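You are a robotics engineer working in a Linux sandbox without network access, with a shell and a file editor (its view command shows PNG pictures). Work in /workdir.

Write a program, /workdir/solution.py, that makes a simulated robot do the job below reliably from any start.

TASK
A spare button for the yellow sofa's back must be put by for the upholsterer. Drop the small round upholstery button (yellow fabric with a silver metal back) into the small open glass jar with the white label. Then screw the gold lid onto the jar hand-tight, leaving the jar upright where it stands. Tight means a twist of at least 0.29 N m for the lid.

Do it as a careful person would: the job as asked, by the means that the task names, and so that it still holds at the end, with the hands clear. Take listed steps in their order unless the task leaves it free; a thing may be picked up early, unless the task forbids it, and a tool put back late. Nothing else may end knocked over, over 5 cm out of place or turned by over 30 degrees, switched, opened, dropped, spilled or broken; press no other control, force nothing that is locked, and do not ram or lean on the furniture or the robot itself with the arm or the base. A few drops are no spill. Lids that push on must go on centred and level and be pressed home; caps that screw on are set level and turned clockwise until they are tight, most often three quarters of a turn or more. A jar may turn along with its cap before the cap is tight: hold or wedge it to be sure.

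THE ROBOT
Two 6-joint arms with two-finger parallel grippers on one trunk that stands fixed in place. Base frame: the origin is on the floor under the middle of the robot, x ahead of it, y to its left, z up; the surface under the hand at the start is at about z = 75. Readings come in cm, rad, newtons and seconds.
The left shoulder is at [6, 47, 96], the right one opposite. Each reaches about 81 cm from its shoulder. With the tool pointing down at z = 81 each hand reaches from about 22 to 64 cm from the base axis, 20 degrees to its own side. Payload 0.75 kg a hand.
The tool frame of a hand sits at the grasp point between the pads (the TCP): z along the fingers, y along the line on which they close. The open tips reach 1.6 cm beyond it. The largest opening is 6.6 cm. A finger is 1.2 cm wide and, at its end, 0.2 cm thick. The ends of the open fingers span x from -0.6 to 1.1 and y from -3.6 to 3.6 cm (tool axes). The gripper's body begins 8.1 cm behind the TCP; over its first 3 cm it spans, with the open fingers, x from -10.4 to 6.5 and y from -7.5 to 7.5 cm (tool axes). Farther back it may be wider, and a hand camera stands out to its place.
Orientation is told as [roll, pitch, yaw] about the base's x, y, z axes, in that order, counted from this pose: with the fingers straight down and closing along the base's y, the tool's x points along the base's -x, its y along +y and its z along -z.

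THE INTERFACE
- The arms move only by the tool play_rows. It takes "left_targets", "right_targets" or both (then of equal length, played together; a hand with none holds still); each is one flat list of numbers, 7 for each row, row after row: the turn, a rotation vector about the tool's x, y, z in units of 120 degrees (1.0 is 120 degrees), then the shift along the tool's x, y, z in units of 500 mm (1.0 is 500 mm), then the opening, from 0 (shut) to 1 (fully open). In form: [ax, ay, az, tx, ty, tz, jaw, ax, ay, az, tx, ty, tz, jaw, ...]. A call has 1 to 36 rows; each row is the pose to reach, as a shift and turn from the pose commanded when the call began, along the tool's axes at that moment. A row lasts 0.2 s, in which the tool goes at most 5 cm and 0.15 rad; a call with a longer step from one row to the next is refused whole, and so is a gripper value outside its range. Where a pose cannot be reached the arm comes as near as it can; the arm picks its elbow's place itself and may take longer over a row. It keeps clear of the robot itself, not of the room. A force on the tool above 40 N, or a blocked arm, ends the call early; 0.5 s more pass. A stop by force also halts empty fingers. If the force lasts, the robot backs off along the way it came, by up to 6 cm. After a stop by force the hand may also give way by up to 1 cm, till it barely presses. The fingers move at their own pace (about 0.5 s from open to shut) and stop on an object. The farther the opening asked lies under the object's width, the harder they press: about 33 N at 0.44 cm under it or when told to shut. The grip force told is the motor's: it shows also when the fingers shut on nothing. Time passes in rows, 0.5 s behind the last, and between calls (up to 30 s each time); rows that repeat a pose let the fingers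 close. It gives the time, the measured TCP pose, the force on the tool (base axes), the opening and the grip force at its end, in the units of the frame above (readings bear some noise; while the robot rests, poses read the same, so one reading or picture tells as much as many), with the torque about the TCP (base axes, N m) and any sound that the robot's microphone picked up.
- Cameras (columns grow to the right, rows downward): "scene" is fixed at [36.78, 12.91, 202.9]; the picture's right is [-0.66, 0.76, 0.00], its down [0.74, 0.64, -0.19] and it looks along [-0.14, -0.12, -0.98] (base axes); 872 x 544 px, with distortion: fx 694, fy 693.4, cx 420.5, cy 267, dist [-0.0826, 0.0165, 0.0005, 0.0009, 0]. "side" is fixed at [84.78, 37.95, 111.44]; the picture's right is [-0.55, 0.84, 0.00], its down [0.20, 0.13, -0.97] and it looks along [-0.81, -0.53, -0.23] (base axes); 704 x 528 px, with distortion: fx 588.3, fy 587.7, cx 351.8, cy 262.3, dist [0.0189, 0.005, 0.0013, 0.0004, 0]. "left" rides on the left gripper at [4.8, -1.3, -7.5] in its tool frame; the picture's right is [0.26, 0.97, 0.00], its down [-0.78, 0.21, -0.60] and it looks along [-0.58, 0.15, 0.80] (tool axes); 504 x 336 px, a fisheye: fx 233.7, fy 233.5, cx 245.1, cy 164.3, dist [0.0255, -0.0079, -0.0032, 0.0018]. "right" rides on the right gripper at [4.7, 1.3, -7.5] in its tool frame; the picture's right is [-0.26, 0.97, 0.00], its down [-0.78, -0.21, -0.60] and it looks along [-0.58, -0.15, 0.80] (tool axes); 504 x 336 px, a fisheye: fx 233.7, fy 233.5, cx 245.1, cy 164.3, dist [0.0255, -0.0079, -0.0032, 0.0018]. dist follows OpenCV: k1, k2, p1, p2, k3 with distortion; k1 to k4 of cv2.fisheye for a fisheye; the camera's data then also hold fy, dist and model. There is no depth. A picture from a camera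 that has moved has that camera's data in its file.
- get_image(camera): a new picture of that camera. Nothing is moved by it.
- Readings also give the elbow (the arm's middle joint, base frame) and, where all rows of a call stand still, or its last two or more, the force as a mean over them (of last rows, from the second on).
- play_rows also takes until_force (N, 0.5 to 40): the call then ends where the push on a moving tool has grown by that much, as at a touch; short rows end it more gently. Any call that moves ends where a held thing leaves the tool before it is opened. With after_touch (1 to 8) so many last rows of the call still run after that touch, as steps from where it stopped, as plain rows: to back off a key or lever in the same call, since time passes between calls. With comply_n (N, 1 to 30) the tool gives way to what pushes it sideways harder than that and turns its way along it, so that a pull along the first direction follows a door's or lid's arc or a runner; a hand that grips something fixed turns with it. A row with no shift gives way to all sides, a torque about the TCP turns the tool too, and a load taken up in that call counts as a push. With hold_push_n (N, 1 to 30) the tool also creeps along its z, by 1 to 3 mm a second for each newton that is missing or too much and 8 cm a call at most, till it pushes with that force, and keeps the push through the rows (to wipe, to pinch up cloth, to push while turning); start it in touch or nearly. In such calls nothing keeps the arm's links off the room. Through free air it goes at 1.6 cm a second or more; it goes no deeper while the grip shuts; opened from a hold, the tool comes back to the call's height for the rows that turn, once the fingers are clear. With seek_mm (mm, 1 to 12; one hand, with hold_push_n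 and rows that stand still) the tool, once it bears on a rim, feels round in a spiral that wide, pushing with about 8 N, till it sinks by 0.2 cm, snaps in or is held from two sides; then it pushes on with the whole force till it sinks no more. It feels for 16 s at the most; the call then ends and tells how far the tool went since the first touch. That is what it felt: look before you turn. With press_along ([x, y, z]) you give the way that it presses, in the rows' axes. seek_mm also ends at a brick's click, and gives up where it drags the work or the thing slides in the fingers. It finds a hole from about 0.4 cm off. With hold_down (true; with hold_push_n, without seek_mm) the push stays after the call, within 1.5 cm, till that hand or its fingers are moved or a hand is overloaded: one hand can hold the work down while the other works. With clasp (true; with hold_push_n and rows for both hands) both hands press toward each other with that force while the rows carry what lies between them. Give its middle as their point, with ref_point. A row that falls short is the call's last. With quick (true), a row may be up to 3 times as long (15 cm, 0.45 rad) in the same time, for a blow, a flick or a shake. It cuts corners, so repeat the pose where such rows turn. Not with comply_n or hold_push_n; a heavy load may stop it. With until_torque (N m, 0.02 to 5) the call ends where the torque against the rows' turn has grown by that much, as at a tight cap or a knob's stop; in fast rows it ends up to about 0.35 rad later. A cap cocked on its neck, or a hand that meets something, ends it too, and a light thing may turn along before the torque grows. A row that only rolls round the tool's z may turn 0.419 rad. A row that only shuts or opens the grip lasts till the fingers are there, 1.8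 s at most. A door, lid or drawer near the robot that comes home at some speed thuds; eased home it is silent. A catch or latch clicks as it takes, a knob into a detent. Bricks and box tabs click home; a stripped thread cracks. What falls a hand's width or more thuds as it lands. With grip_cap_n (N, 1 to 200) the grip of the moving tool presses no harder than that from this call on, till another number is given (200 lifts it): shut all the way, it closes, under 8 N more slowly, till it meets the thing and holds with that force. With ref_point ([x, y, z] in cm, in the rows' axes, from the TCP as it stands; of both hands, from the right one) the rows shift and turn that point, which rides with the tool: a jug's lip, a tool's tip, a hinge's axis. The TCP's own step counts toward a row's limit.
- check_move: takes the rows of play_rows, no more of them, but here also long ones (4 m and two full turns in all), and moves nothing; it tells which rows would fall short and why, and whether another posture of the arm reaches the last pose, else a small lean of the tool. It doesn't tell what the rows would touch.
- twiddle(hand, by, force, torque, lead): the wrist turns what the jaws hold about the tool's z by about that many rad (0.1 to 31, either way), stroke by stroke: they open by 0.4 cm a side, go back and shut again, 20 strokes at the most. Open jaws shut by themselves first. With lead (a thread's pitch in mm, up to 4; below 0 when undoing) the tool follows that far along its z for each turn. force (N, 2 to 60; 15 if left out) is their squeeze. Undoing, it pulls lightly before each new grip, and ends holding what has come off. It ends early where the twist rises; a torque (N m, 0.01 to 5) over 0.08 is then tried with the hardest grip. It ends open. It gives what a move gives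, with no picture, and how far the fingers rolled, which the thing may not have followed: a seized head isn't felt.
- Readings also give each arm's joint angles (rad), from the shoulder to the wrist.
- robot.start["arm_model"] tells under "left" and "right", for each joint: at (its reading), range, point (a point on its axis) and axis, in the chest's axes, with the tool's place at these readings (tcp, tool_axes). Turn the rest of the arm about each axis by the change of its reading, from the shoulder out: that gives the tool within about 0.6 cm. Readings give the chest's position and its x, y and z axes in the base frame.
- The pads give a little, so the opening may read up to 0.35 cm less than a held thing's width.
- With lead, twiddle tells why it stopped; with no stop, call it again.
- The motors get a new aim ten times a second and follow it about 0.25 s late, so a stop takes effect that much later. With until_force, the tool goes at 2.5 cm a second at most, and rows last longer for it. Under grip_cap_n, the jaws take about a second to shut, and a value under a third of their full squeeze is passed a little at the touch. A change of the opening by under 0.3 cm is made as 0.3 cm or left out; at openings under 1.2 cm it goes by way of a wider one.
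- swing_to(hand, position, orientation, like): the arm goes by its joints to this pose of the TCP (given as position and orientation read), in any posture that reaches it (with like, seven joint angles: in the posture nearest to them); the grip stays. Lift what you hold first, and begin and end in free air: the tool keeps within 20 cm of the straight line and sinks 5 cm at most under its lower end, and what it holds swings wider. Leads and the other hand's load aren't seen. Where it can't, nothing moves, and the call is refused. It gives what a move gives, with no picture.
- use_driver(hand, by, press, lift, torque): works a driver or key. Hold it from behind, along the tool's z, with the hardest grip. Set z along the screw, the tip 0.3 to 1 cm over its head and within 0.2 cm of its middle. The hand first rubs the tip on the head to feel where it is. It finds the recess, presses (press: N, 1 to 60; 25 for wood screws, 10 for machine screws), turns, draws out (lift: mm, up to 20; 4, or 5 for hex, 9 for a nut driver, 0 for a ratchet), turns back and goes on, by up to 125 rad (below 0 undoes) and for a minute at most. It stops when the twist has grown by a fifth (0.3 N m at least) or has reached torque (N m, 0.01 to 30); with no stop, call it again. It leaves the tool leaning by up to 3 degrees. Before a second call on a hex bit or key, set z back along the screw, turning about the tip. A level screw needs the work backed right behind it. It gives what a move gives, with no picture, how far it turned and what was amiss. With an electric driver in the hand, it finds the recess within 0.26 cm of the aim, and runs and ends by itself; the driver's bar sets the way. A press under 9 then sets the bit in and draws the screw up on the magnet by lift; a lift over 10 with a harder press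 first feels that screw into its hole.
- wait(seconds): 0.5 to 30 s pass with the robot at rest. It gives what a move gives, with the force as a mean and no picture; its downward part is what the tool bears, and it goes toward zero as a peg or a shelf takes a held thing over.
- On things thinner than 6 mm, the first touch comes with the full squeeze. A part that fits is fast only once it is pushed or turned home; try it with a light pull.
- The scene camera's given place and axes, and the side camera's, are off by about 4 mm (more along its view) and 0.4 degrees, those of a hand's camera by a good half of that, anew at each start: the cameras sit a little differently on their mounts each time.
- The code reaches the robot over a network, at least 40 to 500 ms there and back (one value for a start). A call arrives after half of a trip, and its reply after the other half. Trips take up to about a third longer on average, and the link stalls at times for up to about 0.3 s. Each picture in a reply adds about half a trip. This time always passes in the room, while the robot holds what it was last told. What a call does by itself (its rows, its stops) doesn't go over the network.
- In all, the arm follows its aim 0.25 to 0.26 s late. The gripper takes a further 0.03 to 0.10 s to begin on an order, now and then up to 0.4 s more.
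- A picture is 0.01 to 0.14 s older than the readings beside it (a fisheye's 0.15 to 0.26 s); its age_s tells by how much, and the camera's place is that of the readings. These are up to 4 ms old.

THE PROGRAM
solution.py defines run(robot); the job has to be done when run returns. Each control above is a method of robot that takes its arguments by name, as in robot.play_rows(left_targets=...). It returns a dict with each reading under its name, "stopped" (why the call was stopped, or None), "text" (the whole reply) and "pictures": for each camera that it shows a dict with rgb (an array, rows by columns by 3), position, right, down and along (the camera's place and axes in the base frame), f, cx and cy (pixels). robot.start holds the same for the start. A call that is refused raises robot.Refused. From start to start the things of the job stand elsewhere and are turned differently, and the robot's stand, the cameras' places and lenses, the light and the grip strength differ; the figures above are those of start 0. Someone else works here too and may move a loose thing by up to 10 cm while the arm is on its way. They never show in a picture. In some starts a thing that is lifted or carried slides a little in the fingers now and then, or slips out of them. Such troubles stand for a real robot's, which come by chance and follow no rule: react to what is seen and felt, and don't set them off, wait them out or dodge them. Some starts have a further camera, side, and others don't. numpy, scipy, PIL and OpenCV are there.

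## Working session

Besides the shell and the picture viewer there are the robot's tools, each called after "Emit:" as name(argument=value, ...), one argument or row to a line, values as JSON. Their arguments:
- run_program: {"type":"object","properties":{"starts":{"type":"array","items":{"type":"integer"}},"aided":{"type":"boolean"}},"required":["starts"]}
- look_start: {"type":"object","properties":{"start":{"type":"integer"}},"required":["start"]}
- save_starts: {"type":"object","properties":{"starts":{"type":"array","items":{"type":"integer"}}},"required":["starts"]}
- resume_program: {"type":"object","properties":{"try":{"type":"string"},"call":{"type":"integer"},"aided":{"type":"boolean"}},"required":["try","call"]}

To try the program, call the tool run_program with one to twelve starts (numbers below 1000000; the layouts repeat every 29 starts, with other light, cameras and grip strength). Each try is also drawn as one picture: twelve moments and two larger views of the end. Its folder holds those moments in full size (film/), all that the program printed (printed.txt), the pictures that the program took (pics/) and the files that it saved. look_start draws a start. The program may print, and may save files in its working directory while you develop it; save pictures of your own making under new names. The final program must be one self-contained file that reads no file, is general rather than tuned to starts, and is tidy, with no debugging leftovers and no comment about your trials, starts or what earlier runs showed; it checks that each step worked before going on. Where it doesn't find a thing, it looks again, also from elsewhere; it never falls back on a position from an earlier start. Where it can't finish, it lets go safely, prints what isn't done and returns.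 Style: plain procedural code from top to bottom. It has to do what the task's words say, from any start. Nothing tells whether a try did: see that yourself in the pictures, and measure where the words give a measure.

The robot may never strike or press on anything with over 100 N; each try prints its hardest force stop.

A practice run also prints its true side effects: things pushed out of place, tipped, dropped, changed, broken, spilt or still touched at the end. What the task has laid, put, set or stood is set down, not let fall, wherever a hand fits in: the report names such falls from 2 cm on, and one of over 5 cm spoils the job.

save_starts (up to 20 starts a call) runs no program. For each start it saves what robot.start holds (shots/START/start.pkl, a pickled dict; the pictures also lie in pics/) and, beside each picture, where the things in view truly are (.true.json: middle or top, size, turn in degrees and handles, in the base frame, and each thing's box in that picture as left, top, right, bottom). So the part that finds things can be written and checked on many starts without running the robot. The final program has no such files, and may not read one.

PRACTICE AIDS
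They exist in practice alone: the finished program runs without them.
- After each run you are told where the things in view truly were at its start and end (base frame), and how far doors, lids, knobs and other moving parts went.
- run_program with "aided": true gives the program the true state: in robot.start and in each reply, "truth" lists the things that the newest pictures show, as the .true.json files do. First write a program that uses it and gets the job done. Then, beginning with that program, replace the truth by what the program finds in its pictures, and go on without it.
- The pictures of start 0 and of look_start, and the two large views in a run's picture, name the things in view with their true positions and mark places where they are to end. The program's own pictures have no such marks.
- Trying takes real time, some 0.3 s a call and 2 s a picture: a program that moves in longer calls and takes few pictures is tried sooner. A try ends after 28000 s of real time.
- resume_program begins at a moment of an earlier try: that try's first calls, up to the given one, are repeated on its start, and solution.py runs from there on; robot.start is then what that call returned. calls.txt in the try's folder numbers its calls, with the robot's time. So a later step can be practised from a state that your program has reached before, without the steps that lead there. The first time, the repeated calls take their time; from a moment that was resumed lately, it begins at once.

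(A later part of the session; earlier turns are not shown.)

View /workdir/v/a.png

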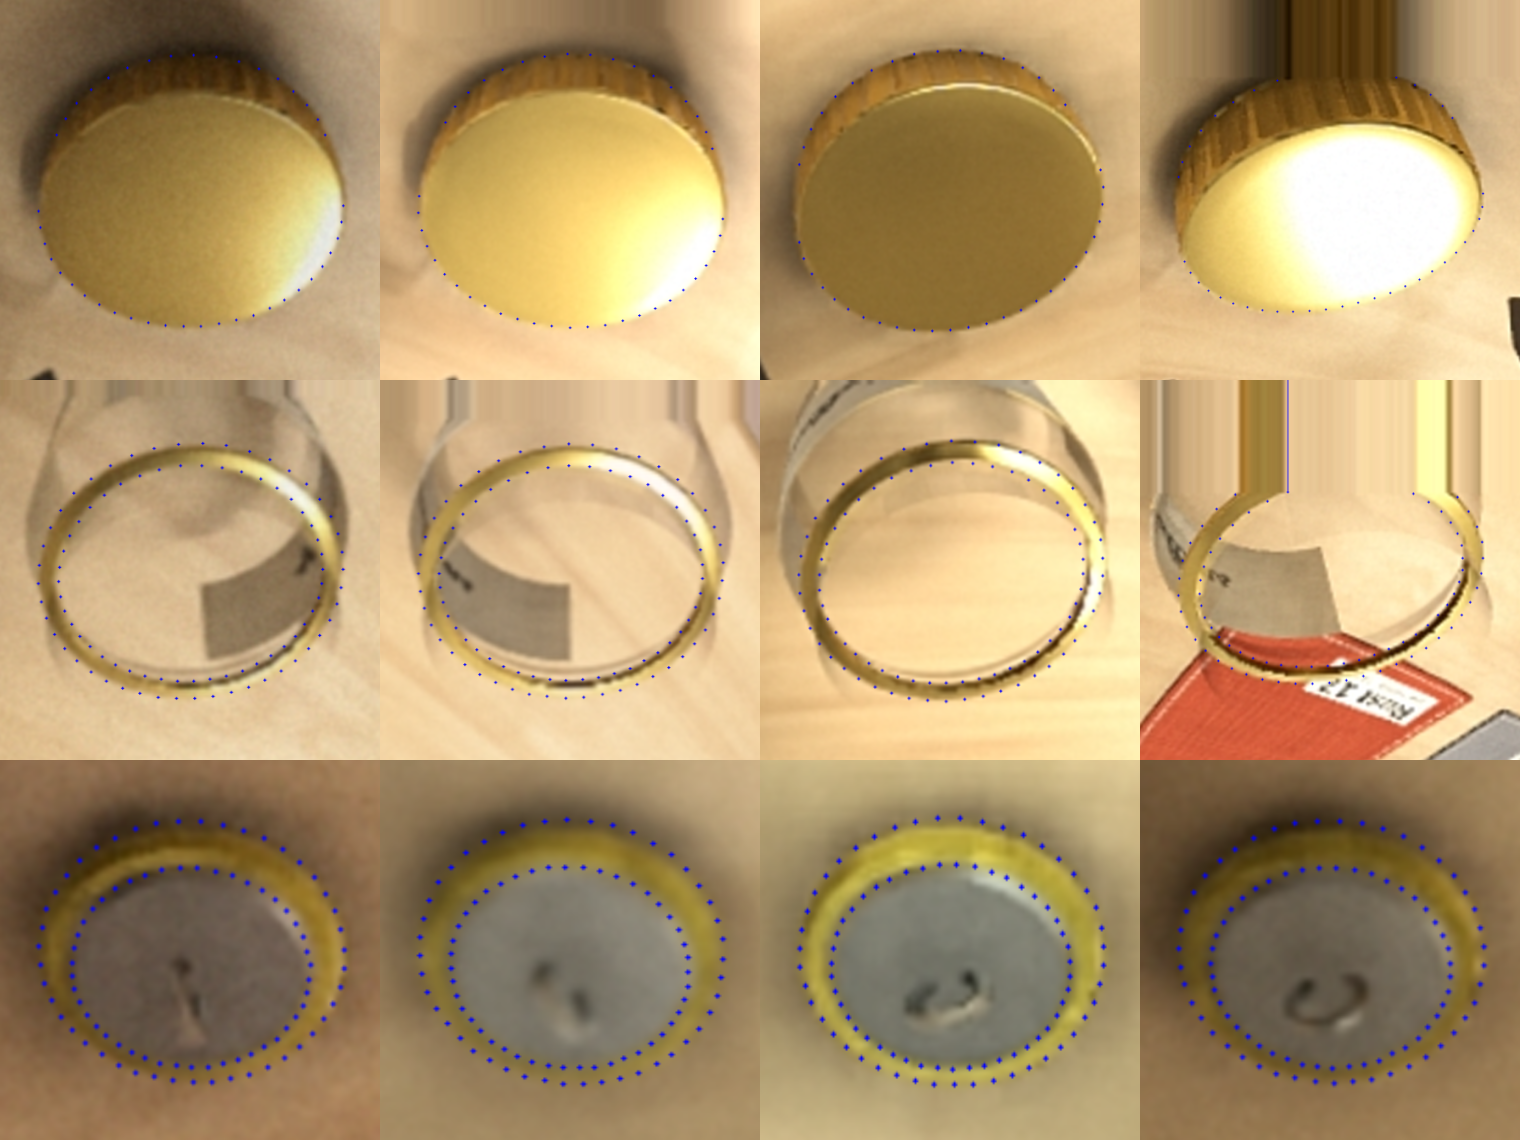

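```bash
cd /workdir && ls && ls src dev runs && cat src/*.py
```

```text
crop.py
dev
mont.py
pics
runs
shots
solution.py
src
start0
t1.py
t2.py
t3.py
t4.py
t5.py
t6.py
t7.py
tab.py
v
dev:
base.py
cam.py
e1.py
e2.py
e3.py
e4.py
kin.py
lib.py
old_grain_cam.py
reg.py
wrap.py

runs:
003_start0
003_start1
004_start0
005_start0
005_start1
005_start16
005_start4
005_start6
005_start8
006_start2
006_start3
006_start7

src:
10_head.py
20_geom.py
30_cam.py
"""Drop the upholstery button into the glass jar and screw the gold lid on.

Lengths are in cm, angles in rad, forces in N. Places are in the base frame.
"""
import cv2
import numpy as np
from scipy import ndimage
from scipy.spatial.transform import Rotation

HANDS = ("left", "right")
UP = np.array([0.0, 0.0, 1.0])
DEG = np.pi / 180
TOOL_DOWN = np.diag([-1.0, 1.0, -1.0])
JOINTS = [0, 1, 3, 4, 5, 6]
OPENING = 6.6
TIP = 1.6
SHOULDER_PLAY = 1.9 * DEG

TABLE = 75.0

arms = {}
readings = {}


class Trouble(Exception):
    """A step could not be done."""


# ---------------------------------------------------------------- geometry

def unit(v):
    return v / (np.linalg.norm(v, axis=-1, keepdims=True) + 1e-12)


def turn(rotvec):
    return Rotation.from_rotvec(rotvec).as_matrix()


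def turn_of(matrix):
    return Rotation.from_matrix(matrix).as_rotvec()


def heading(azimuth):
    return np.array([np.cos(azimuth), np.sin(azimuth), 0.0])


def leaning(azimuth, lean):
    """Tool axes with level jaws and the fingers leaning out toward the azimuth."""
    return turn(UP * azimuth) @ turn([0.0, -lean, 0.0]) @ TOOL_DOWN


def maximise(score, middle, spread, first=1500, rounds=20):
    """Population search for the best row of parameters; gives it and its score."""
    rng = np.random.default_rng(0)
    rows = middle + rng.normal(size=(first, len(middle))) * spread
    rows[0] = middle
    values = score(rows)
    for _ in range(rounds):
        best = np.argsort(-values)[:40]
        rows, values = rows[best], values[best]
        a, b, c = rng.integers(40, size=(3, 50 * len(middle)))
        new = rows[a] + (rows[b] - rows[c]) * rng.uniform(0.05, 0.8, (len(a), 1))
        rows, values = np.vstack([rows, new]), np.r_[values, score(new)]
    return rows[values.argmax()], values.max()


# -------------------------------------------------------------------- arms

def set_up_arms(start):
    readings.clear()
    readings.update(start)
    chest, origin = np.array(start["chest axes"]).T, np.array(start["chest position"])
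    for hand in HANDS:
        model = start["arm_model"][hand]
        arms[hand] = {
            "at": np.array(model["at"])[JOINTS],
            "range": np.array(model["range"])[JOINTS],
            "points": np.array(model["point"])[JOINTS] @ chest.T + origin,
            "axes": unit(np.array(model["axis"])[JOINTS] @ chest.T),
            "tcp": chest @ model["tcp"] + origin,
            "tool": turn(turn_of(chest @ np.array(model["tool_axes"]).T)),
            "aim": read_pose(hand),     # the pose that the motors were last told
            "play": SHOULDER_PLAY / 2,  # where the shoulder's aim lies in its dead band
            "jaw": 1.0,
            "twist": np.eye(3),         # true tool axes, seen from the read ones
            "shift": np.zeros(3),       # from the arm's places to the scene camera's
            "fits": [],
        }


def forward(hand, angles):
    """TCP, tool axes and Jacobian at these joint angles."""
    arm = arms[hand]
    turns = turn(arm["axes"] * (angles - arm["at"])[:, None])
    rot, shift, axes, points = np.eye(3), np.zeros(3), [], []
    for axis, point, joint in zip(arm["axes"], arm["points"], turns):
        axes.append(rot @ axis)
        points.append(rot @ point + shift)
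        shift = shift + rot @ (point - joint @ point)
        rot = rot @ joint
    tcp = rot @ arm["tcp"] + shift
    return tcp, rot @ arm["tool"], np.vstack([np.cross(axes, tcp - points).T, np.transpose(axes)])


def inverse(hand, place, axes, angles=None):
    """Joint angles for a pose as the motors would read it."""
    if angles is None:
        angles = np.array(readings[hand + "_joint angles"])[JOINTS]
    weight = np.array([1, 1, 1, 20, 20, 20])
    for _ in range(60):
        tcp, tool, jacobian = forward(hand, angles)
        miss = weight * np.r_[place - tcp, turn_of(axes @ tool.T)]
        if np.abs(miss).max() < 1e-3:
            break
        jacobian = jacobian * weight[:, None]
        step = np.linalg.solve(jacobian.T @ jacobian + 0.05 * np.eye(6), jacobian.T @ miss)
        angles = angles + step * min(1.0, 0.4 / np.abs(step).max())
    return angles


def read_pose(hand):
    axes = Rotation.from_euler("xyz", readings[hand + "_orientation"]).as_matrix() @ TOOL_DOWN
    return np.array(readings[hand + "_position"], float), axes


def pose(hand):
    """The TCP and the tool's true axes."""
    place, axes = read_pose(hand)
    return place, axes @ arms[hand]["twist"]


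def shoulder(hand):
    return arms[hand]["points"][1]


def bearing(hand, place):
    away = place - shoulder(hand)
    return np.arctan2(away[1], away[0])


def send(robot, hand, aims, **options):
    """Play motor aims as rows and keep track of the last aim and of the shoulder's play."""
    arm = arms[hand]
    place, axes = arm["aim"]
    lag = inverse(hand, place, axes) - inverse(hand, *read_pose(hand))
    rows = []
    for to_place, to_axes in aims:
        rows += [*(turn_of(axes.T @ to_axes) / (120 * DEG)), *(axes.T @ (to_place - place) / 50), arm["jaw"]]
    reply = robot.play_rows(**{hand + "_targets": [float(v) for v in rows]}, **options)
    readings.update(reply)
    arm["aim"] = aims[-1]
    angles = inverse(hand, *read_pose(hand))
    if reply["stopped"] or np.linalg.norm(aims[-1][0] - read_pose(hand)[0]) > 4.5:
        arm["aim"] = forward(hand, angles + lag)[:2]
    else:
        gained = (inverse(hand, *arm["aim"]) - angles - lag)[1]
        arm["play"] = np.clip(arm["play"] + gained, 0, SHOULDER_PLAY)
    return reply


def follow(robot, hand, poses, **options):
    """Lead the tool through true poses, taking up the shoulder's play where it turns back."""
    arm = arms[hand]
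    angles = inverse(hand, *read_pose(hand))
    lag = inverse(hand, *arm["aim"]) - angles
    lag[1] -= arm["play"]
    play, aims = arm["play"], []
    for place, axes in poses:
        wanted = inverse(hand, place, axes @ arm["twist"].T, angles)
        play = np.clip(play + 12 * (wanted[1] - angles[1]), 0, SHOULDER_PLAY)
        angles = wanted
        aims.append(forward(hand, angles + lag + [0, play, 0, 0, 0, 0])[:2])
    for first in range(0, len(aims), 36):
        reply = send(robot, hand, aims[first:first + 36], **options)
        if reply["stopped"]:
            break
    return reply


def line(start, end, step=2.5, turn_step=0.1):
    """Poses along the straight way from one pose to another."""
    way, swing = end[0] - start[0], turn_of(end[1] @ start[1].T)
    count = int(max(np.linalg.norm(way) / step, np.linalg.norm(swing) / turn_step)) + 1
    return [(start[0] + way * k / count, turn(swing * k / count) @ start[1]) for k in range(1, count + 1)]


def move(robot, hand, place, axes, within=None, step=2.5, tries=6):
    """Go straight to a pose; with `within`, correct until the TCP is that near."""
    place = np.array(place, float)
    for _ in range(tries if within else 1):
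        follow(robot, hand, line(pose(hand), (place, axes), step))
        at, tool = pose(hand)
        miss = max(np.linalg.norm(at - place), 10 * np.linalg.norm(turn_of(tool @ axes.T)))
        if within and miss < within:
            break
    return miss


# ----------------------------------------------------------------- cameras

def project(view, points):
    """Pixel columns and rows of points of the base frame."""
    x, y, z = np.moveaxis(((points - view["place"]) @ view["axes"]).astype(np.float32), -1, 0)
    k = [float(v) for v in view["dist"]]
    if view["model"] == "fisheye":
        r = np.hypot(x, y) + 1e-9
        a = np.arctan2(r, z)
        scale = a * (1 + a**2 * (k[0] + a**2 * (k[1] + a**2 * (k[2] + a**2 * k[3])))) / r
        u, v = x * scale, y * scale
    else:
        x, y = x / np.maximum(z, 1e-3), y / np.maximum(z, 1e-3)
        r2 = np.minimum(x * x + y * y, 2.0)
        scale = 1 + r2 * (k[0] + r2 * (k[1] + r2 * k[4]))
        u = x * scale + 2 * k[2] * x * y + k[3] * (r2 + 2 * x * x)
        v = y * scale + 2 * k[3] * x * y + k[2] * (r2 + 2 * y * y)
    return np.float32(view["cx"] + view["f"] * u), np.float32(view["cy"] + view["fy"] * v)


def sample(view, image, points):
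    """The image's values at a table of points; NaN where nothing shows."""
    return cv2.remap(image, *project(view, points), cv2.INTER_LINEAR, borderValue=(np.nan,) * 4)


def make_view(name, picture):
    """A picture with its camera's pose and three layers: yellowness, brightness, glare."""
    view = {"fy": picture["f"], "dist": np.zeros(5), "model": "radial", **picture}
    view["place"] = np.array(picture["position"], float)
    view["axes"] = np.array([picture["right"], picture["down"], picture["along"]], float).T
    rgb = picture["rgb"].astype(np.float32) + 8
    view["layers"] = np.dstack([np.log(rgb[..., :2].mean(axis=2) / rgb[..., 2]), np.log(rgb.mean(axis=2)),
                                np.clip((rgb[..., :2].min(axis=2) - 235) / 15, 0, 1)])
    yellow, light, _ = cv2.split(cv2.GaussianBlur(view["layers"], (0, 0), 1.0))
    view["hidden"] = np.zeros(light.shape, bool)
    if name in HANDS:
        fingers = cv2.morphologyEx(np.uint8((light < np.log(70)) & (yellow < 0.4)), cv2.MORPH_OPEN, np.ones((5, 5)))
        view["hidden"] = cv2.dilate(fingers, np.ones((5, 5))) > 0
        tcp, tool = read_pose(name)
        rot = tool @ arms[name]["twist"] @ tool.T
        view["place"], view["axes"] = tcp + rot @ (view["place"] - tcp), rot @ view["axes"]
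    return view


def look(robot, name):
    return make_view(name, robot.get_image(camera=name)["pictures"][name])


# ---------------------------------------------------------- finding things

# Each thing shows round edges with yellow on one side. An edge is the outline of a thin
# hoop: radius, height over the thing's middle, half thickness, +1 if the yellow lies
# inside it or -1 if outside, how wide the yellow is, and the arc that shows (degrees from
# the side that faces the camera).
EDGES = {
    "lid": [(2.78, 0.65, 0.10, 1, 0.7, 75, 285), (2.83, -0.70, 0.05, 1, 0.7, -70, 70)],
    "ring": [(2.68, 0.0, 0.19, 1, 0.19, -180, 180), (2.68, 0.0, 0.19, -1, 0.19, -180, 180)],
    "button": [(1.20, -0.10, 0.20, 1, 0.16, -180, 180), (1.08, 0.15, 0.0, -1, 0.16, -180, 180)],
}


def edge_pairs(view, edges, middles, axis, gap, spacing):
    """For each middle, points just inside and just outside the yellow along all its edges."""
    toward = view["place"] - middles
    front = unit(toward - np.outer(toward @ axis, axis))[:, None]
    side = np.cross(axis, front)
    inside, outside = [], []
    for radius, height, half, sign, width, first, last in edges:
        angle = np.arange(first + spacing / 2, last, spacing)[:, None] * DEG
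        spoke = front * np.cos(angle) + side * np.sin(angle)
        hoop = middles[:, None] + height * axis + radius * spoke
        normal = sign * unit(np.cross(hoop - view["place"], np.cross(axis, spoke)))
        inside.append(hoop + (half - min(gap, width)) * normal)
        outside.append(hoop + (half + gap) * normal)
    return np.concatenate(inside, axis=1), np.concatenate(outside, axis=1)


def blurred(view, sigma):
    image = cv2.GaussianBlur(view["layers"], (0, 0), sigma)
    image[view["hidden"]] = np.nan
    return image


def contrast(view, image, inside, outside):
    """How much yellower the inner points are; glare on the gold counts as yellow."""
    a, b = sample(view, image, inside), sample(view, image, outside)
    step = a - b
    glare = np.where(a[..., 2] > 0, a[..., 2] * step[..., 1], -np.inf)
    return np.nan_to_num(np.maximum(step[..., 0], glare), nan=0.0)


def search(view, kind, around, reach, axis=UP):
    """The best place of a thing at the height of `around`, and a score of up to 1."""
    xs, ys = (np.arange(-r, r + 0.1, 0.25) for r in np.broadcast_to(reach, 2))
    middles = around + np.stack(np.broadcast_arrays(xs[:, None], ys, 0.0), axis=-1).reshape(-1, 3)
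    image = blurred(view, max(0.5, 0.08 * view["f"] / np.linalg.norm(around - view["place"])))
    for spacing, keep in ((45, 400), (10, 1)):
        scores = []
        for part in np.array_split(middles, len(middles) // 10000 + 1):
            steps = contrast(view, image, *edge_pairs(view, EDGES[kind], part, axis, 0.6 if kind == "lid" else 0.35, spacing))
            if kind in ("ring", "button"):
                steps = np.minimum(*np.split(steps, 2, axis=1))
            scores.append(np.clip(steps / (0.25 if kind == "lid" else 0.12), -0.3, 1).mean(axis=1))
        scores = np.concatenate(scores)
        middles = middles[np.argsort(-scores)[:keep]]
    return middles[0], scores.max()


def fit(view, kind, middle, axis=UP, tilt=0.0, edges=None):
    """Refine a thing's middle, and its axis by about `tilt`; also gives the share of edges seen."""
    edges = edges or EDGES[kind]
    size = edges[0][0]
    for gap, share in ((0.2, 1.0), (0.1, 0.3), (0.06, 0.1)):
        distance = np.linalg.norm(middle - view["place"])
        gap = max(gap, 1.2 * distance / view["f"])
        image = blurred(view, 0.6 * gap * view["f"] / distance)
        pairs = [points[0] - middle for points in edge_pairs(view, edges, middle[None], axis, gap, 4)]
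        along = unit(middle - view["place"])
        across = unit(np.cross(along, axis))
        shifts = np.array([across, np.cross(along, across), along * 0.3 * distance / size]) * 0.3 * share
        tilts = np.array([across, np.cross(axis, across)]) * tilt * share**0.5

        def steps(rows):
            rot = np.swapaxes(turn(rows[:, 3:] @ tilts), 1, 2)
            return contrast(view, image, *[p @ rot + (middle + rows[:, :3] @ shifts)[:, None] for p in pairs])

        def score(rows):
            return np.tanh(np.maximum(steps(rows), -0.05) / 0.4).mean(axis=1) - 0.001 * (rows**2).sum(axis=1)

        best, value = maximise(score, np.zeros(5), 1.0, 400, 12)
        seen = (steps(best[None]) > 0.07).mean()
        middle, axis = middle + best[:3] @ shifts, turn(best[3:] @ tilts) @ axis
    fit.value = value
    return middle, axis, seen
```

```bash
cd /workdir && cat dev/wrap.py && cat dev/lib.py && cat t7.py && cat t6.py && cat mont.py crop.py && ls dev && tail -n 80 solution.py
```

```text
# ======== dev wrapper ========
import pickle as _pk, io as _io, contextlib as _cl, traceback as _tb
_LOG=[]; _TRUTH={}
class _Rob:
    def __init__(s,r): s.r=r; s.start=r.start; s.Refused=r.Refused; s.n=0; s.keep('start',{},r.start)
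    def keep(s,name,kw,rep):
        for t in rep.get('truth',[]): _TRUTH[t['name']]=t
        import copy
        _LOG.append((name,kw,dict(rep),{k:v for k,v in readings.items() if k not in('pictures','truth','text')},{h:{k:copy.deepcopy(v) for k,v in a.items() if k in('twist','shift','aim','play')} for h,a in arms.items()}))
    def __getattr__(s,name):
        def f(**kw):
            rep=getattr(s.r,name)(**kw); s.n+=1; s.keep(name,kw,rep)
            tr=' '.join(f"{k[:1] if k!='button jar' else 'j'}{_TRUTH[k]['centre']}y{_TRUTH[k].get('yaw')}t{_TRUTH[k].get('tilt')}" for k in('upholstery button','button jar','lid') if k in _TRUTH).replace(', ',' ')
            if name=='get_image': print(f'  #{s.n} pic',kw['camera'])
            else:
                h='left' if 'left_targets' in kw else 'right'
                ex=[l for l in rep['text'].split('\n') if not l.startswith(('left_','right_','chest','t:')) and 'joints allow' not in l]
                if h+'_position' in rep: print(f"  #{s.n} t{rep['t']:.0f} {h[0]}{len(kw.get(h+'_targets',[]))//7} p{rep[h+'_position']} F{rep[h+'_force']} T{rep[h+'_torque']} w{rep[h+'_grip_width']} g{rep[h+'_gripper_force']:.0f}".replace(', ',' '),tr if tr!=getattr(_Rob,'last','') else '',*ex); _Rob.last=tr
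            return rep
        return f
_run=run
def run(robot):
    np.set_printoptions(suppress=True,linewidth=200,precision=2)
    buf=_io.StringIO()
    try:
        with _cl.redirect_stdout(buf): _run(_Rob(robot))
    except Exception: buf.write('!'+_tb.format_exc().replace('\n','\n!'))
    open('out.txt','w').write(buf.getvalue()); _pk.dump(_LOG,open('log.pkl','wb'))
    print('\n'.join(l for l in buf.getvalue().split('\n') if l[:1] in('!','N','D'))[-700:])
import glob,pickle,json,time,sys
for _f in sorted(glob.glob('/workdir/src/*.py')): exec(open(_f).read(),globals())
np.set_printoptions(suppress=True,linewidth=200,precision=2)
def load(s):
    d=pickle.load(open(f'/workdir/shots/{s}/start.pkl','rb')); T={}
    for f in glob.glob(f'/workdir/shots/{s}/pics/*.true.json'):
        for t in json.load(open(f))['things']: T[t['name']]=t
    return d,T
def old_views(run):
    L=pickle.load(open(f'/workdir/runs/{run}/log.pkl','rb')); set_up_arms(L[0][1]); out=[];T={}
    for t,r in L:
        T.update({x['name']:x for x in r['truth']})
        if t.startswith('pic'):
            readings.update(r['S']); n=t.split()[1]; v=make_view(n,r['pictures'][n]); v['name']=n; v['tag']=t; v['T']=dict(T); v['tcp']=read_pose(n) if n in HANDS else None; out.append(v)
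    return out
def views(run):
    L=pickle.load(open(f'/workdir/runs/{run}/log.pkl','rb')); set_up_arms(L[0][2]); out={};T={}
    for i,(name,kw,r,rd,ar) in enumerate(L):
        T.update({x['name']:x for x in r.get('truth',[])})
        if name=='get_image':
            readings.update(rd); n=kw['camera']
            for h in ar: arms[h].update(ar[h])
            v=make_view(n,r['pictures'][n]); v['name']=n; v['T']=dict(T); v['tcp']=pose(n) if n in HANDS else None; v['rd']=rd; v['ar']=ar; out[i]=v
    return out
def draw(v,items,K=3,size=420):
    im=cv2.resize(v['rgb'][...,::-1],None,fx=K,fy=K,interpolation=cv2.INTER_CUBIC); U=[]
    for e,m,a in items:
        p=edge_pairs(v,EDGES[e] if isinstance(e,str) else e,np.array(m,float)[None],a,0,8)[0]; u=np.stack(project(v,p),-1)[0]; U.append(u)
        for x in u: cv2.circle(im,tuple(int(round(t)) for t in (x+.5)*K-.5),1,(255,0,0),-1)
    U=np.vstack(U)*K; c=(U.min(0)+U.max(0))/2; w=(U.max(0)-U.min(0)).max()*1.25
    return cv2.resize(cv2.getRectSubPix(im,(int(w),int(w)),tuple(map(float,c))),(size,size),interpolation=cv2.INTER_AREA if w>size else cv2.INTER_LINEAR)
def sheet(ims,cols,out='/workdir/v/a.png'):
    ims=list(ims)
    while len(ims)%cols: ims.append(np.zeros_like(ims[0]))
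    cv2.imwrite(out,np.vstack([np.hstack(ims[i:i+cols]) for i in range(0,len(ims),cols)]))
NAME={'lid':'lid','ring':'button jar','button':'upholstery button'}
exec(open('dev/lib.py').read())
H={'lid':75.75,'ring':82.8,'button':75.8}
ims=[]
for s in (0,1,6,16):
    V=old_views(f'005_start{s}')
    for i,k in((3,'lid'),(4,'lid'),(5,'ring'),(6,'ring'),(7,'ring'),(10,'button'),(11,'button'),(13,'ring'),(14,'ring')):
        v=V[i]; t=np.array(v['T'][NAME[k]]['centre']); t[2]=H[k]; t0=time.time()
        m,sc=search(v,k,t,6); m2,a,seen=fit(v,k,m,UP,0.05)
        print(s,i,k,'%.2f'%sc,m2-t,'tilt',a[:2]/DEG,'%.2f %.2fs'%(seen,time.time()-t0))
        if i in(4,7,11): ims.append(draw(v,[(k,m2,a)],size=380))
sheet([ims[j*3+i] for i in range(3) for j in range(4)],4)
exec(open('dev/lib.py').read())
H={'lid':75.75,'ring':82.8,'button':75.8}
Z=[];res={k:[] for k in H}
t0=time.time()
for s in range(40):
    d,T=load(s); set_up_arms(d); v=make_view('scene',d['pictures']['scene']); E={}
    for k in H:
        m,sc=search(v,k,np.array([42,0,H[k]]),(24,40)); e=(m-T[NAME[k]]['centre'])[:2]
        res[k].append(sc)
        if np.linalg.norm(e)>1.8: print('BAD',s,k,m,e,sc)
print({k:np.sort(x)[[0,1,2,5,20]] for k,x in res.items()},(time.time()-t0)/120)
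import cv2, numpy as np, sys
def mont(files, cols, w, out):
    ims=[]
    for f in files:
        im=cv2.imread(f); h=int(im.shape[0]*w/im.shape[1]); im=cv2.resize(im,(w,h),interpolation=cv2.INTER_AREA if w<im.shape[1] else cv2.INTER_CUBIC)
        cv2.putText(im,f[-28:],(3,12),0,0.4,(0,0,255),1); ims.append(im)
    H=max(i.shape[0] for i in ims)
    ims=[np.pad(i,((0,H-i.shape[0]),(0,0),(0,0))) for i in ims]
    while len(ims)%cols: ims.append(np.zeros_like(ims[0]))
    cv2.imwrite(out,np.vstack([np.hstack(ims[i:i+cols]) for i in range(0,len(ims),cols)]))
if __name__=='__main__':
    mont(sys.argv[4:],int(sys.argv[2]),int(sys.argv[3]),sys.argv[1])
import cv2, json, numpy as np
def crops(name, cam, starts, out, S=300, pad=0.25, cols=6):
    ims=[]
    for s in starts:
        T={t['name']:t for t in json.load(open(f'shots/{s}/pics/000_{cam}.true.json'))['things']}
        if name not in T: continue
        l,t,r,b=T[name]['box']; im=cv2.imread(f'shots/{s}/pics/000_{cam}.png')
        c=((l+r)/2,(t+b)/2); w=max(r-l,b-t)*(1+pad)
        k=S/w
        M=np.array([[k,0,S/2-k*c[0]],[0,k,S/2-k*c[1]]])
        o=cv2.warpAffine(im,M,(S,S),flags=cv2.INTER_CUBIC); cv2.putText(o,f'{s} {int(w)}',(3,14),0,.5,(0,0,255),1); ims.append((w,o))
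    return ims
def save(ims,out,cols):
    while len(ims)%cols: ims.append(np.zeros_like(ims[0]))
    cv2.imwrite(out,np.vstack([np.hstack(ims[i:i+cols]) for i in range(0,len(ims),cols)]))
if __name__=='__main__':
    A=[]
    for n,k in(('button jar',8),('lid',4),('upholstery button',4)):
        A+=[o for w,o in sorted(crops(n,'side',range(40),None,S=400),key=lambda x:-x[0])[:k]]
    save(A,'v/a.png',4)
base.py
cam.py
e1.py
e2.py
e3.py
e4.py
kin.py
lib.py
old_grain_cam.py
reg.py
wrap.py


def match_grain(view, table_map):
    """Shift and twist of a hand that lay its picture of the table on the map, and how well."""
    pattern, known = table_map
    tcp, tool = view["read"][:2]
    spread = np.array([0.8, 0.8, 0.4, 0.045, 0.045, 0.045])
    found, half = np.zeros(6), 12
    for reach, share, first in ((25, 1.0, 12000), (10, 0.3, 2000), (6, 0.1, 500)):
        now = placed(view, turn(found[3:]), found[:3])
        seen, shows = grain(now)
        surfaces, slopes = [], []
        for i in range(half + reach, GRID.shape[0] - half - reach, 16):
            for j in range(half + reach, GRID.shape[1] - half - reach, 16):
                tile = np.s_[i - half:i + half, j - half:j + half]
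                if shows[tile].mean() < 0.6 or known[tile].mean() < 0.4:
                    continue
                around = pattern[i - half - reach:i + half + reach, j - half - reach:j + half + reach]
                surfaces.append(cv2.matchTemplate(around, seen[tile], cv2.TM_CCORR) / (2 * half)**2)
                ray = GRID[i, j] - now["place"]
                flatten = np.c_[np.eye(2), -ray[:2] / ray[2]] / CELL
                slopes.append(flatten @ np.c_[np.eye(3), np.cross(tool.T, GRID[i, j] - tcp - found[:3]).T])
        if len(surfaces) < 20:
            return found, 0.0
        surfaces, slopes = np.array(surfaces), np.array(slopes)

        def score(rows):
            i, j = np.einsum("tij,nj->int", slopes, rows - found) + reach
            tiles = np.broadcast_to(np.arange(len(surfaces)), i.shape)
            match = ndimage.map_coordinates(surfaces, [tiles, i, j], order=1).sum(axis=1)
            return (match - 0.1 * ((rows / spread)**2).sum(axis=1)) / len(surfaces)

        found, quality = maximise(score, found, spread * share, first, 25)
    return found, quality


def run(robot):
    set_up_arms(robot.start)
    park={'left':[30,42,103],'right':[30,-42,103]}
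    V=[make_view(h,robot.start['pictures'][h]) for h in HANDS]
    for h in park: move(robot,h,park[h],leaning(0,0))
    M=grain(look(robot,'scene'))
    for v in V:
        f,q=match_grain(v,M); print('start',v['name'],f[:3],f[3:]/DEG,round(q,2))
    h='right'
    for P in([36,-18,92],[38,-4,92]):
        P=np.array(P,float); az=bearing(h,P)
        for da,th in((0,5),(0,20),(0,40),(45,20),(-45,20)):
            m=move(robot,h,P,leaning(az+da*DEG,th*DEG),within=0.15)
            f,q=match_grain(look(robot,h),M); print('fit',P,da,th,'miss %.2f'%m,f[:3],f[3:]/DEG,round(q,2))

# ======== dev wrapper ========
import pickle as _pk, io as _io, contextlib as _cl, traceback as _tb
_LOG=[]; _TRUTH={}
class _Rob:
    def __init__(s,r): s.r=r; s.start=r.start; s.Refused=r.Refused; s.n=0; s.keep('start',{},r.start)
    def keep(s,name,kw,rep):
        for t in rep.get('truth',[]): _TRUTH[t['name']]=t
        import copy
        _LOG.append((name,kw,dict(rep),{k:v for k,v in readings.items() if k not in('pictures','truth','text')},{h:{k:copy.deepcopy(v) for k,v in a.items() if k in('twist','shift','aim','play')} for h,a in arms.items()}))
    def __getattr__(s,name):
        def f(**kw):
            rep=getattr(s.r,name)(**kw); s.n+=1; s.keep(name,kw,rep)
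            tr=' '.join(f"{k[:1] if k!='button jar' else 'j'}{_TRUTH[k]['centre']}y{_TRUTH[k].get('yaw')}t{_TRUTH[k].get('tilt')}" for k in('upholstery button','button jar','lid') if k in _TRUTH).replace(', ',' ')
            if name=='get_image': print(f'  #{s.n} pic',kw['camera'])
            else:
                h='left' if 'left_targets' in kw else 'right'
                ex=[l for l in rep['text'].split('\n') if not l.startswith(('left_','right_','chest','t:')) and 'joints allow' not in l]
                if h+'_position' in rep: print(f"  #{s.n} t{rep['t']:.0f} {h[0]}{len(kw.get(h+'_targets',[]))//7} p{rep[h+'_position']} F{rep[h+'_force']} T{rep[h+'_torque']} w{rep[h+'_grip_width']} g{rep[h+'_gripper_force']:.0f}".replace(', ',' '),tr if tr!=getattr(_Rob,'last','') else '',*ex); _Rob.last=tr
            return rep
        return f
_run=run
def run(robot):
    np.set_printoptions(suppress=True,linewidth=200,precision=2)
    buf=_io.StringIO()
    try:
        with _cl.redirect_stdout(buf): _run(_Rob(robot))
    except Exception: buf.write('!'+_tb.format_exc().replace('\n','\n!'))
    open('out.txt','w').write(buf.getvalue()); _pk.dump(_LOG,open('log.pkl','wb'))
    print('\n'.join(l for l in buf.getvalue().split('\n') if l[:1] in('!','N','D'))[-700:])
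```

```bash
cd /workdir && python3 t7.py
```

```text
0 3 lid 0.98 [ 0.8  -0.14 -0.53] tilt [ 2.22 -1.06] 0.98 0.14s
0 4 lid 0.95 [ 0.84 -0.16 -0.49] tilt [ 1.35 -0.24] 0.79 0.14s
0 5 ring 0.66 [ 0.64 -0.23 -0.26] tilt [-0.09  3.09] 0.77 0.27s
0 6 ring 0.83 [ 0.66 -0.08 -0.37] tilt [1.13 1.49] 0.84 0.26s
0 7 ring 0.84 [ 0.64 -0.05 -0.34] tilt [-0.09  1.39] 0.86 0.27s
0 10 button 0.98 [ 0.13 -0.18 -0.4 ] tilt [-0.71  2.83] 1.00 0.26s
0 11 button 1.00 [ 0.16 -0.22 -0.4 ] tilt [-1.93  2.63] 1.00 0.26s
0 13 ring 0.89 [ 0.24  0.04 -0.04] tilt [ 0.98 -1.04] 1.00 0.26s
0 14 ring 1.00 [ 0.18 -0.05 -0.09] tilt [ 1.03 -0.25] 1.00 0.27s
1 3 lid 0.76 [ 0.34 -0.42 -0.55] tilt [3.61 2.09] 0.80 0.16s
1 4 lid 0.85 [ 0.49 -0.46 -0.54] tilt [ 3.83 -1.49] 0.98 0.15s
1 5 ring 0.63 [ 0.08 -0.93 -0.02] tilt [2.62 3.88] 0.73 0.27s
1 6 ring 0.67 [ 0.25 -0.69 -0.16] tilt [3.33 3.21] 0.77 0.27s
1 7 ring 0.74 [ 0.37 -0.61 -0.28] tilt [2.24 1.33] 0.88 0.27s
1 10 button 1.00 [-0.27  0.03 -0.3 ] tilt [-1.98  0.94] 1.00 0.26s
1 11 button 0.97 [-0.19 -0.02 -0.38] tilt [-2.92  1.63] 1.00 0.27s
1 13 ring 0.85 [-0.19  0.37  0.07] tilt [ 2.31 -2.85] 0.96 0.27s
1 14 ring 0.99 [-0.19  0.28 -0.06] tilt [ 1.07 -0.8 ] 1.00 0.27s
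6 3 lid 1.00 [ 0.17  0.27 -0.3 ] tilt [-1.14  2.45] 1.00 0.14s
6 4 lid 1.00 [ 0.06  0.43 -0.24] tilt [-1.94  2.66] 1.00 0.15s
6 5 ring 0.85 [ 0.83  0.28 -0.13] tilt [-4.21  2.17] 0.91 0.26s
6 6 ring 0.87 [ 0.51  0.34 -0.17] tilt [-3.13  0.67] 0.92 0.26s
6 7 ring 0.86 [ 0.24  0.45 -0.26] tilt [-2.22 -0.55] 0.92 0.26s
6 10 button 1.00 [ 0.06 -0.67 -0.13] tilt [-1.33  5.67] 1.00 0.27s
6 11 button 0.91 [ 0.07 -0.53 -0.17] tilt [-2.84  6.2 ] 1.00 0.27s
6 13 ring 0.99 [-0.33 -0.92  0.26] tilt [2.26 1.59] 0.98 0.27s
6 14 ring 1.00 [-0.29 -0.77  0.21] tilt [2.36 1.6 ] 0.98 0.19s
16 3 lid 0.45 [0.06 0.19 0.08] tilt [-1.2  -0.93] 0.49 0.12s
16 4 lid 0.84 [-0.27  0.19  0.31] tilt [-0.96  2.33] 0.72 0.11s
16 5 ring 0.37 [1.48 5.13 0.33] tilt [ 0.91 -1.29] 0.31 0.19s
16 6 ring 0.50 [4.65 4.97 0.45] tilt [4.85 9.36] 0.38 0.18s
16 7 ring 0.71 [0.06 0.07 0.39] tilt [-2.42  0.82] 0.72 0.20s
16 10 button 1.00 [-0.   -0.05 -0.68] tilt [-1.53  2.77] 1.00 0.18s
16 11 button 0.99 [ 0.03  0.03 -0.64] tilt [-2.51  3.01] 1.00 0.18s
16 13 ring 0.89 [-0.12 -0.07 -0.23] tilt [ 3.56 -0.97] 0.96 0.18s
16 14 ring 0.93 [-0.07 -0.01 -0.38] tilt [1.12 0.93] 0.92 0.18s
```

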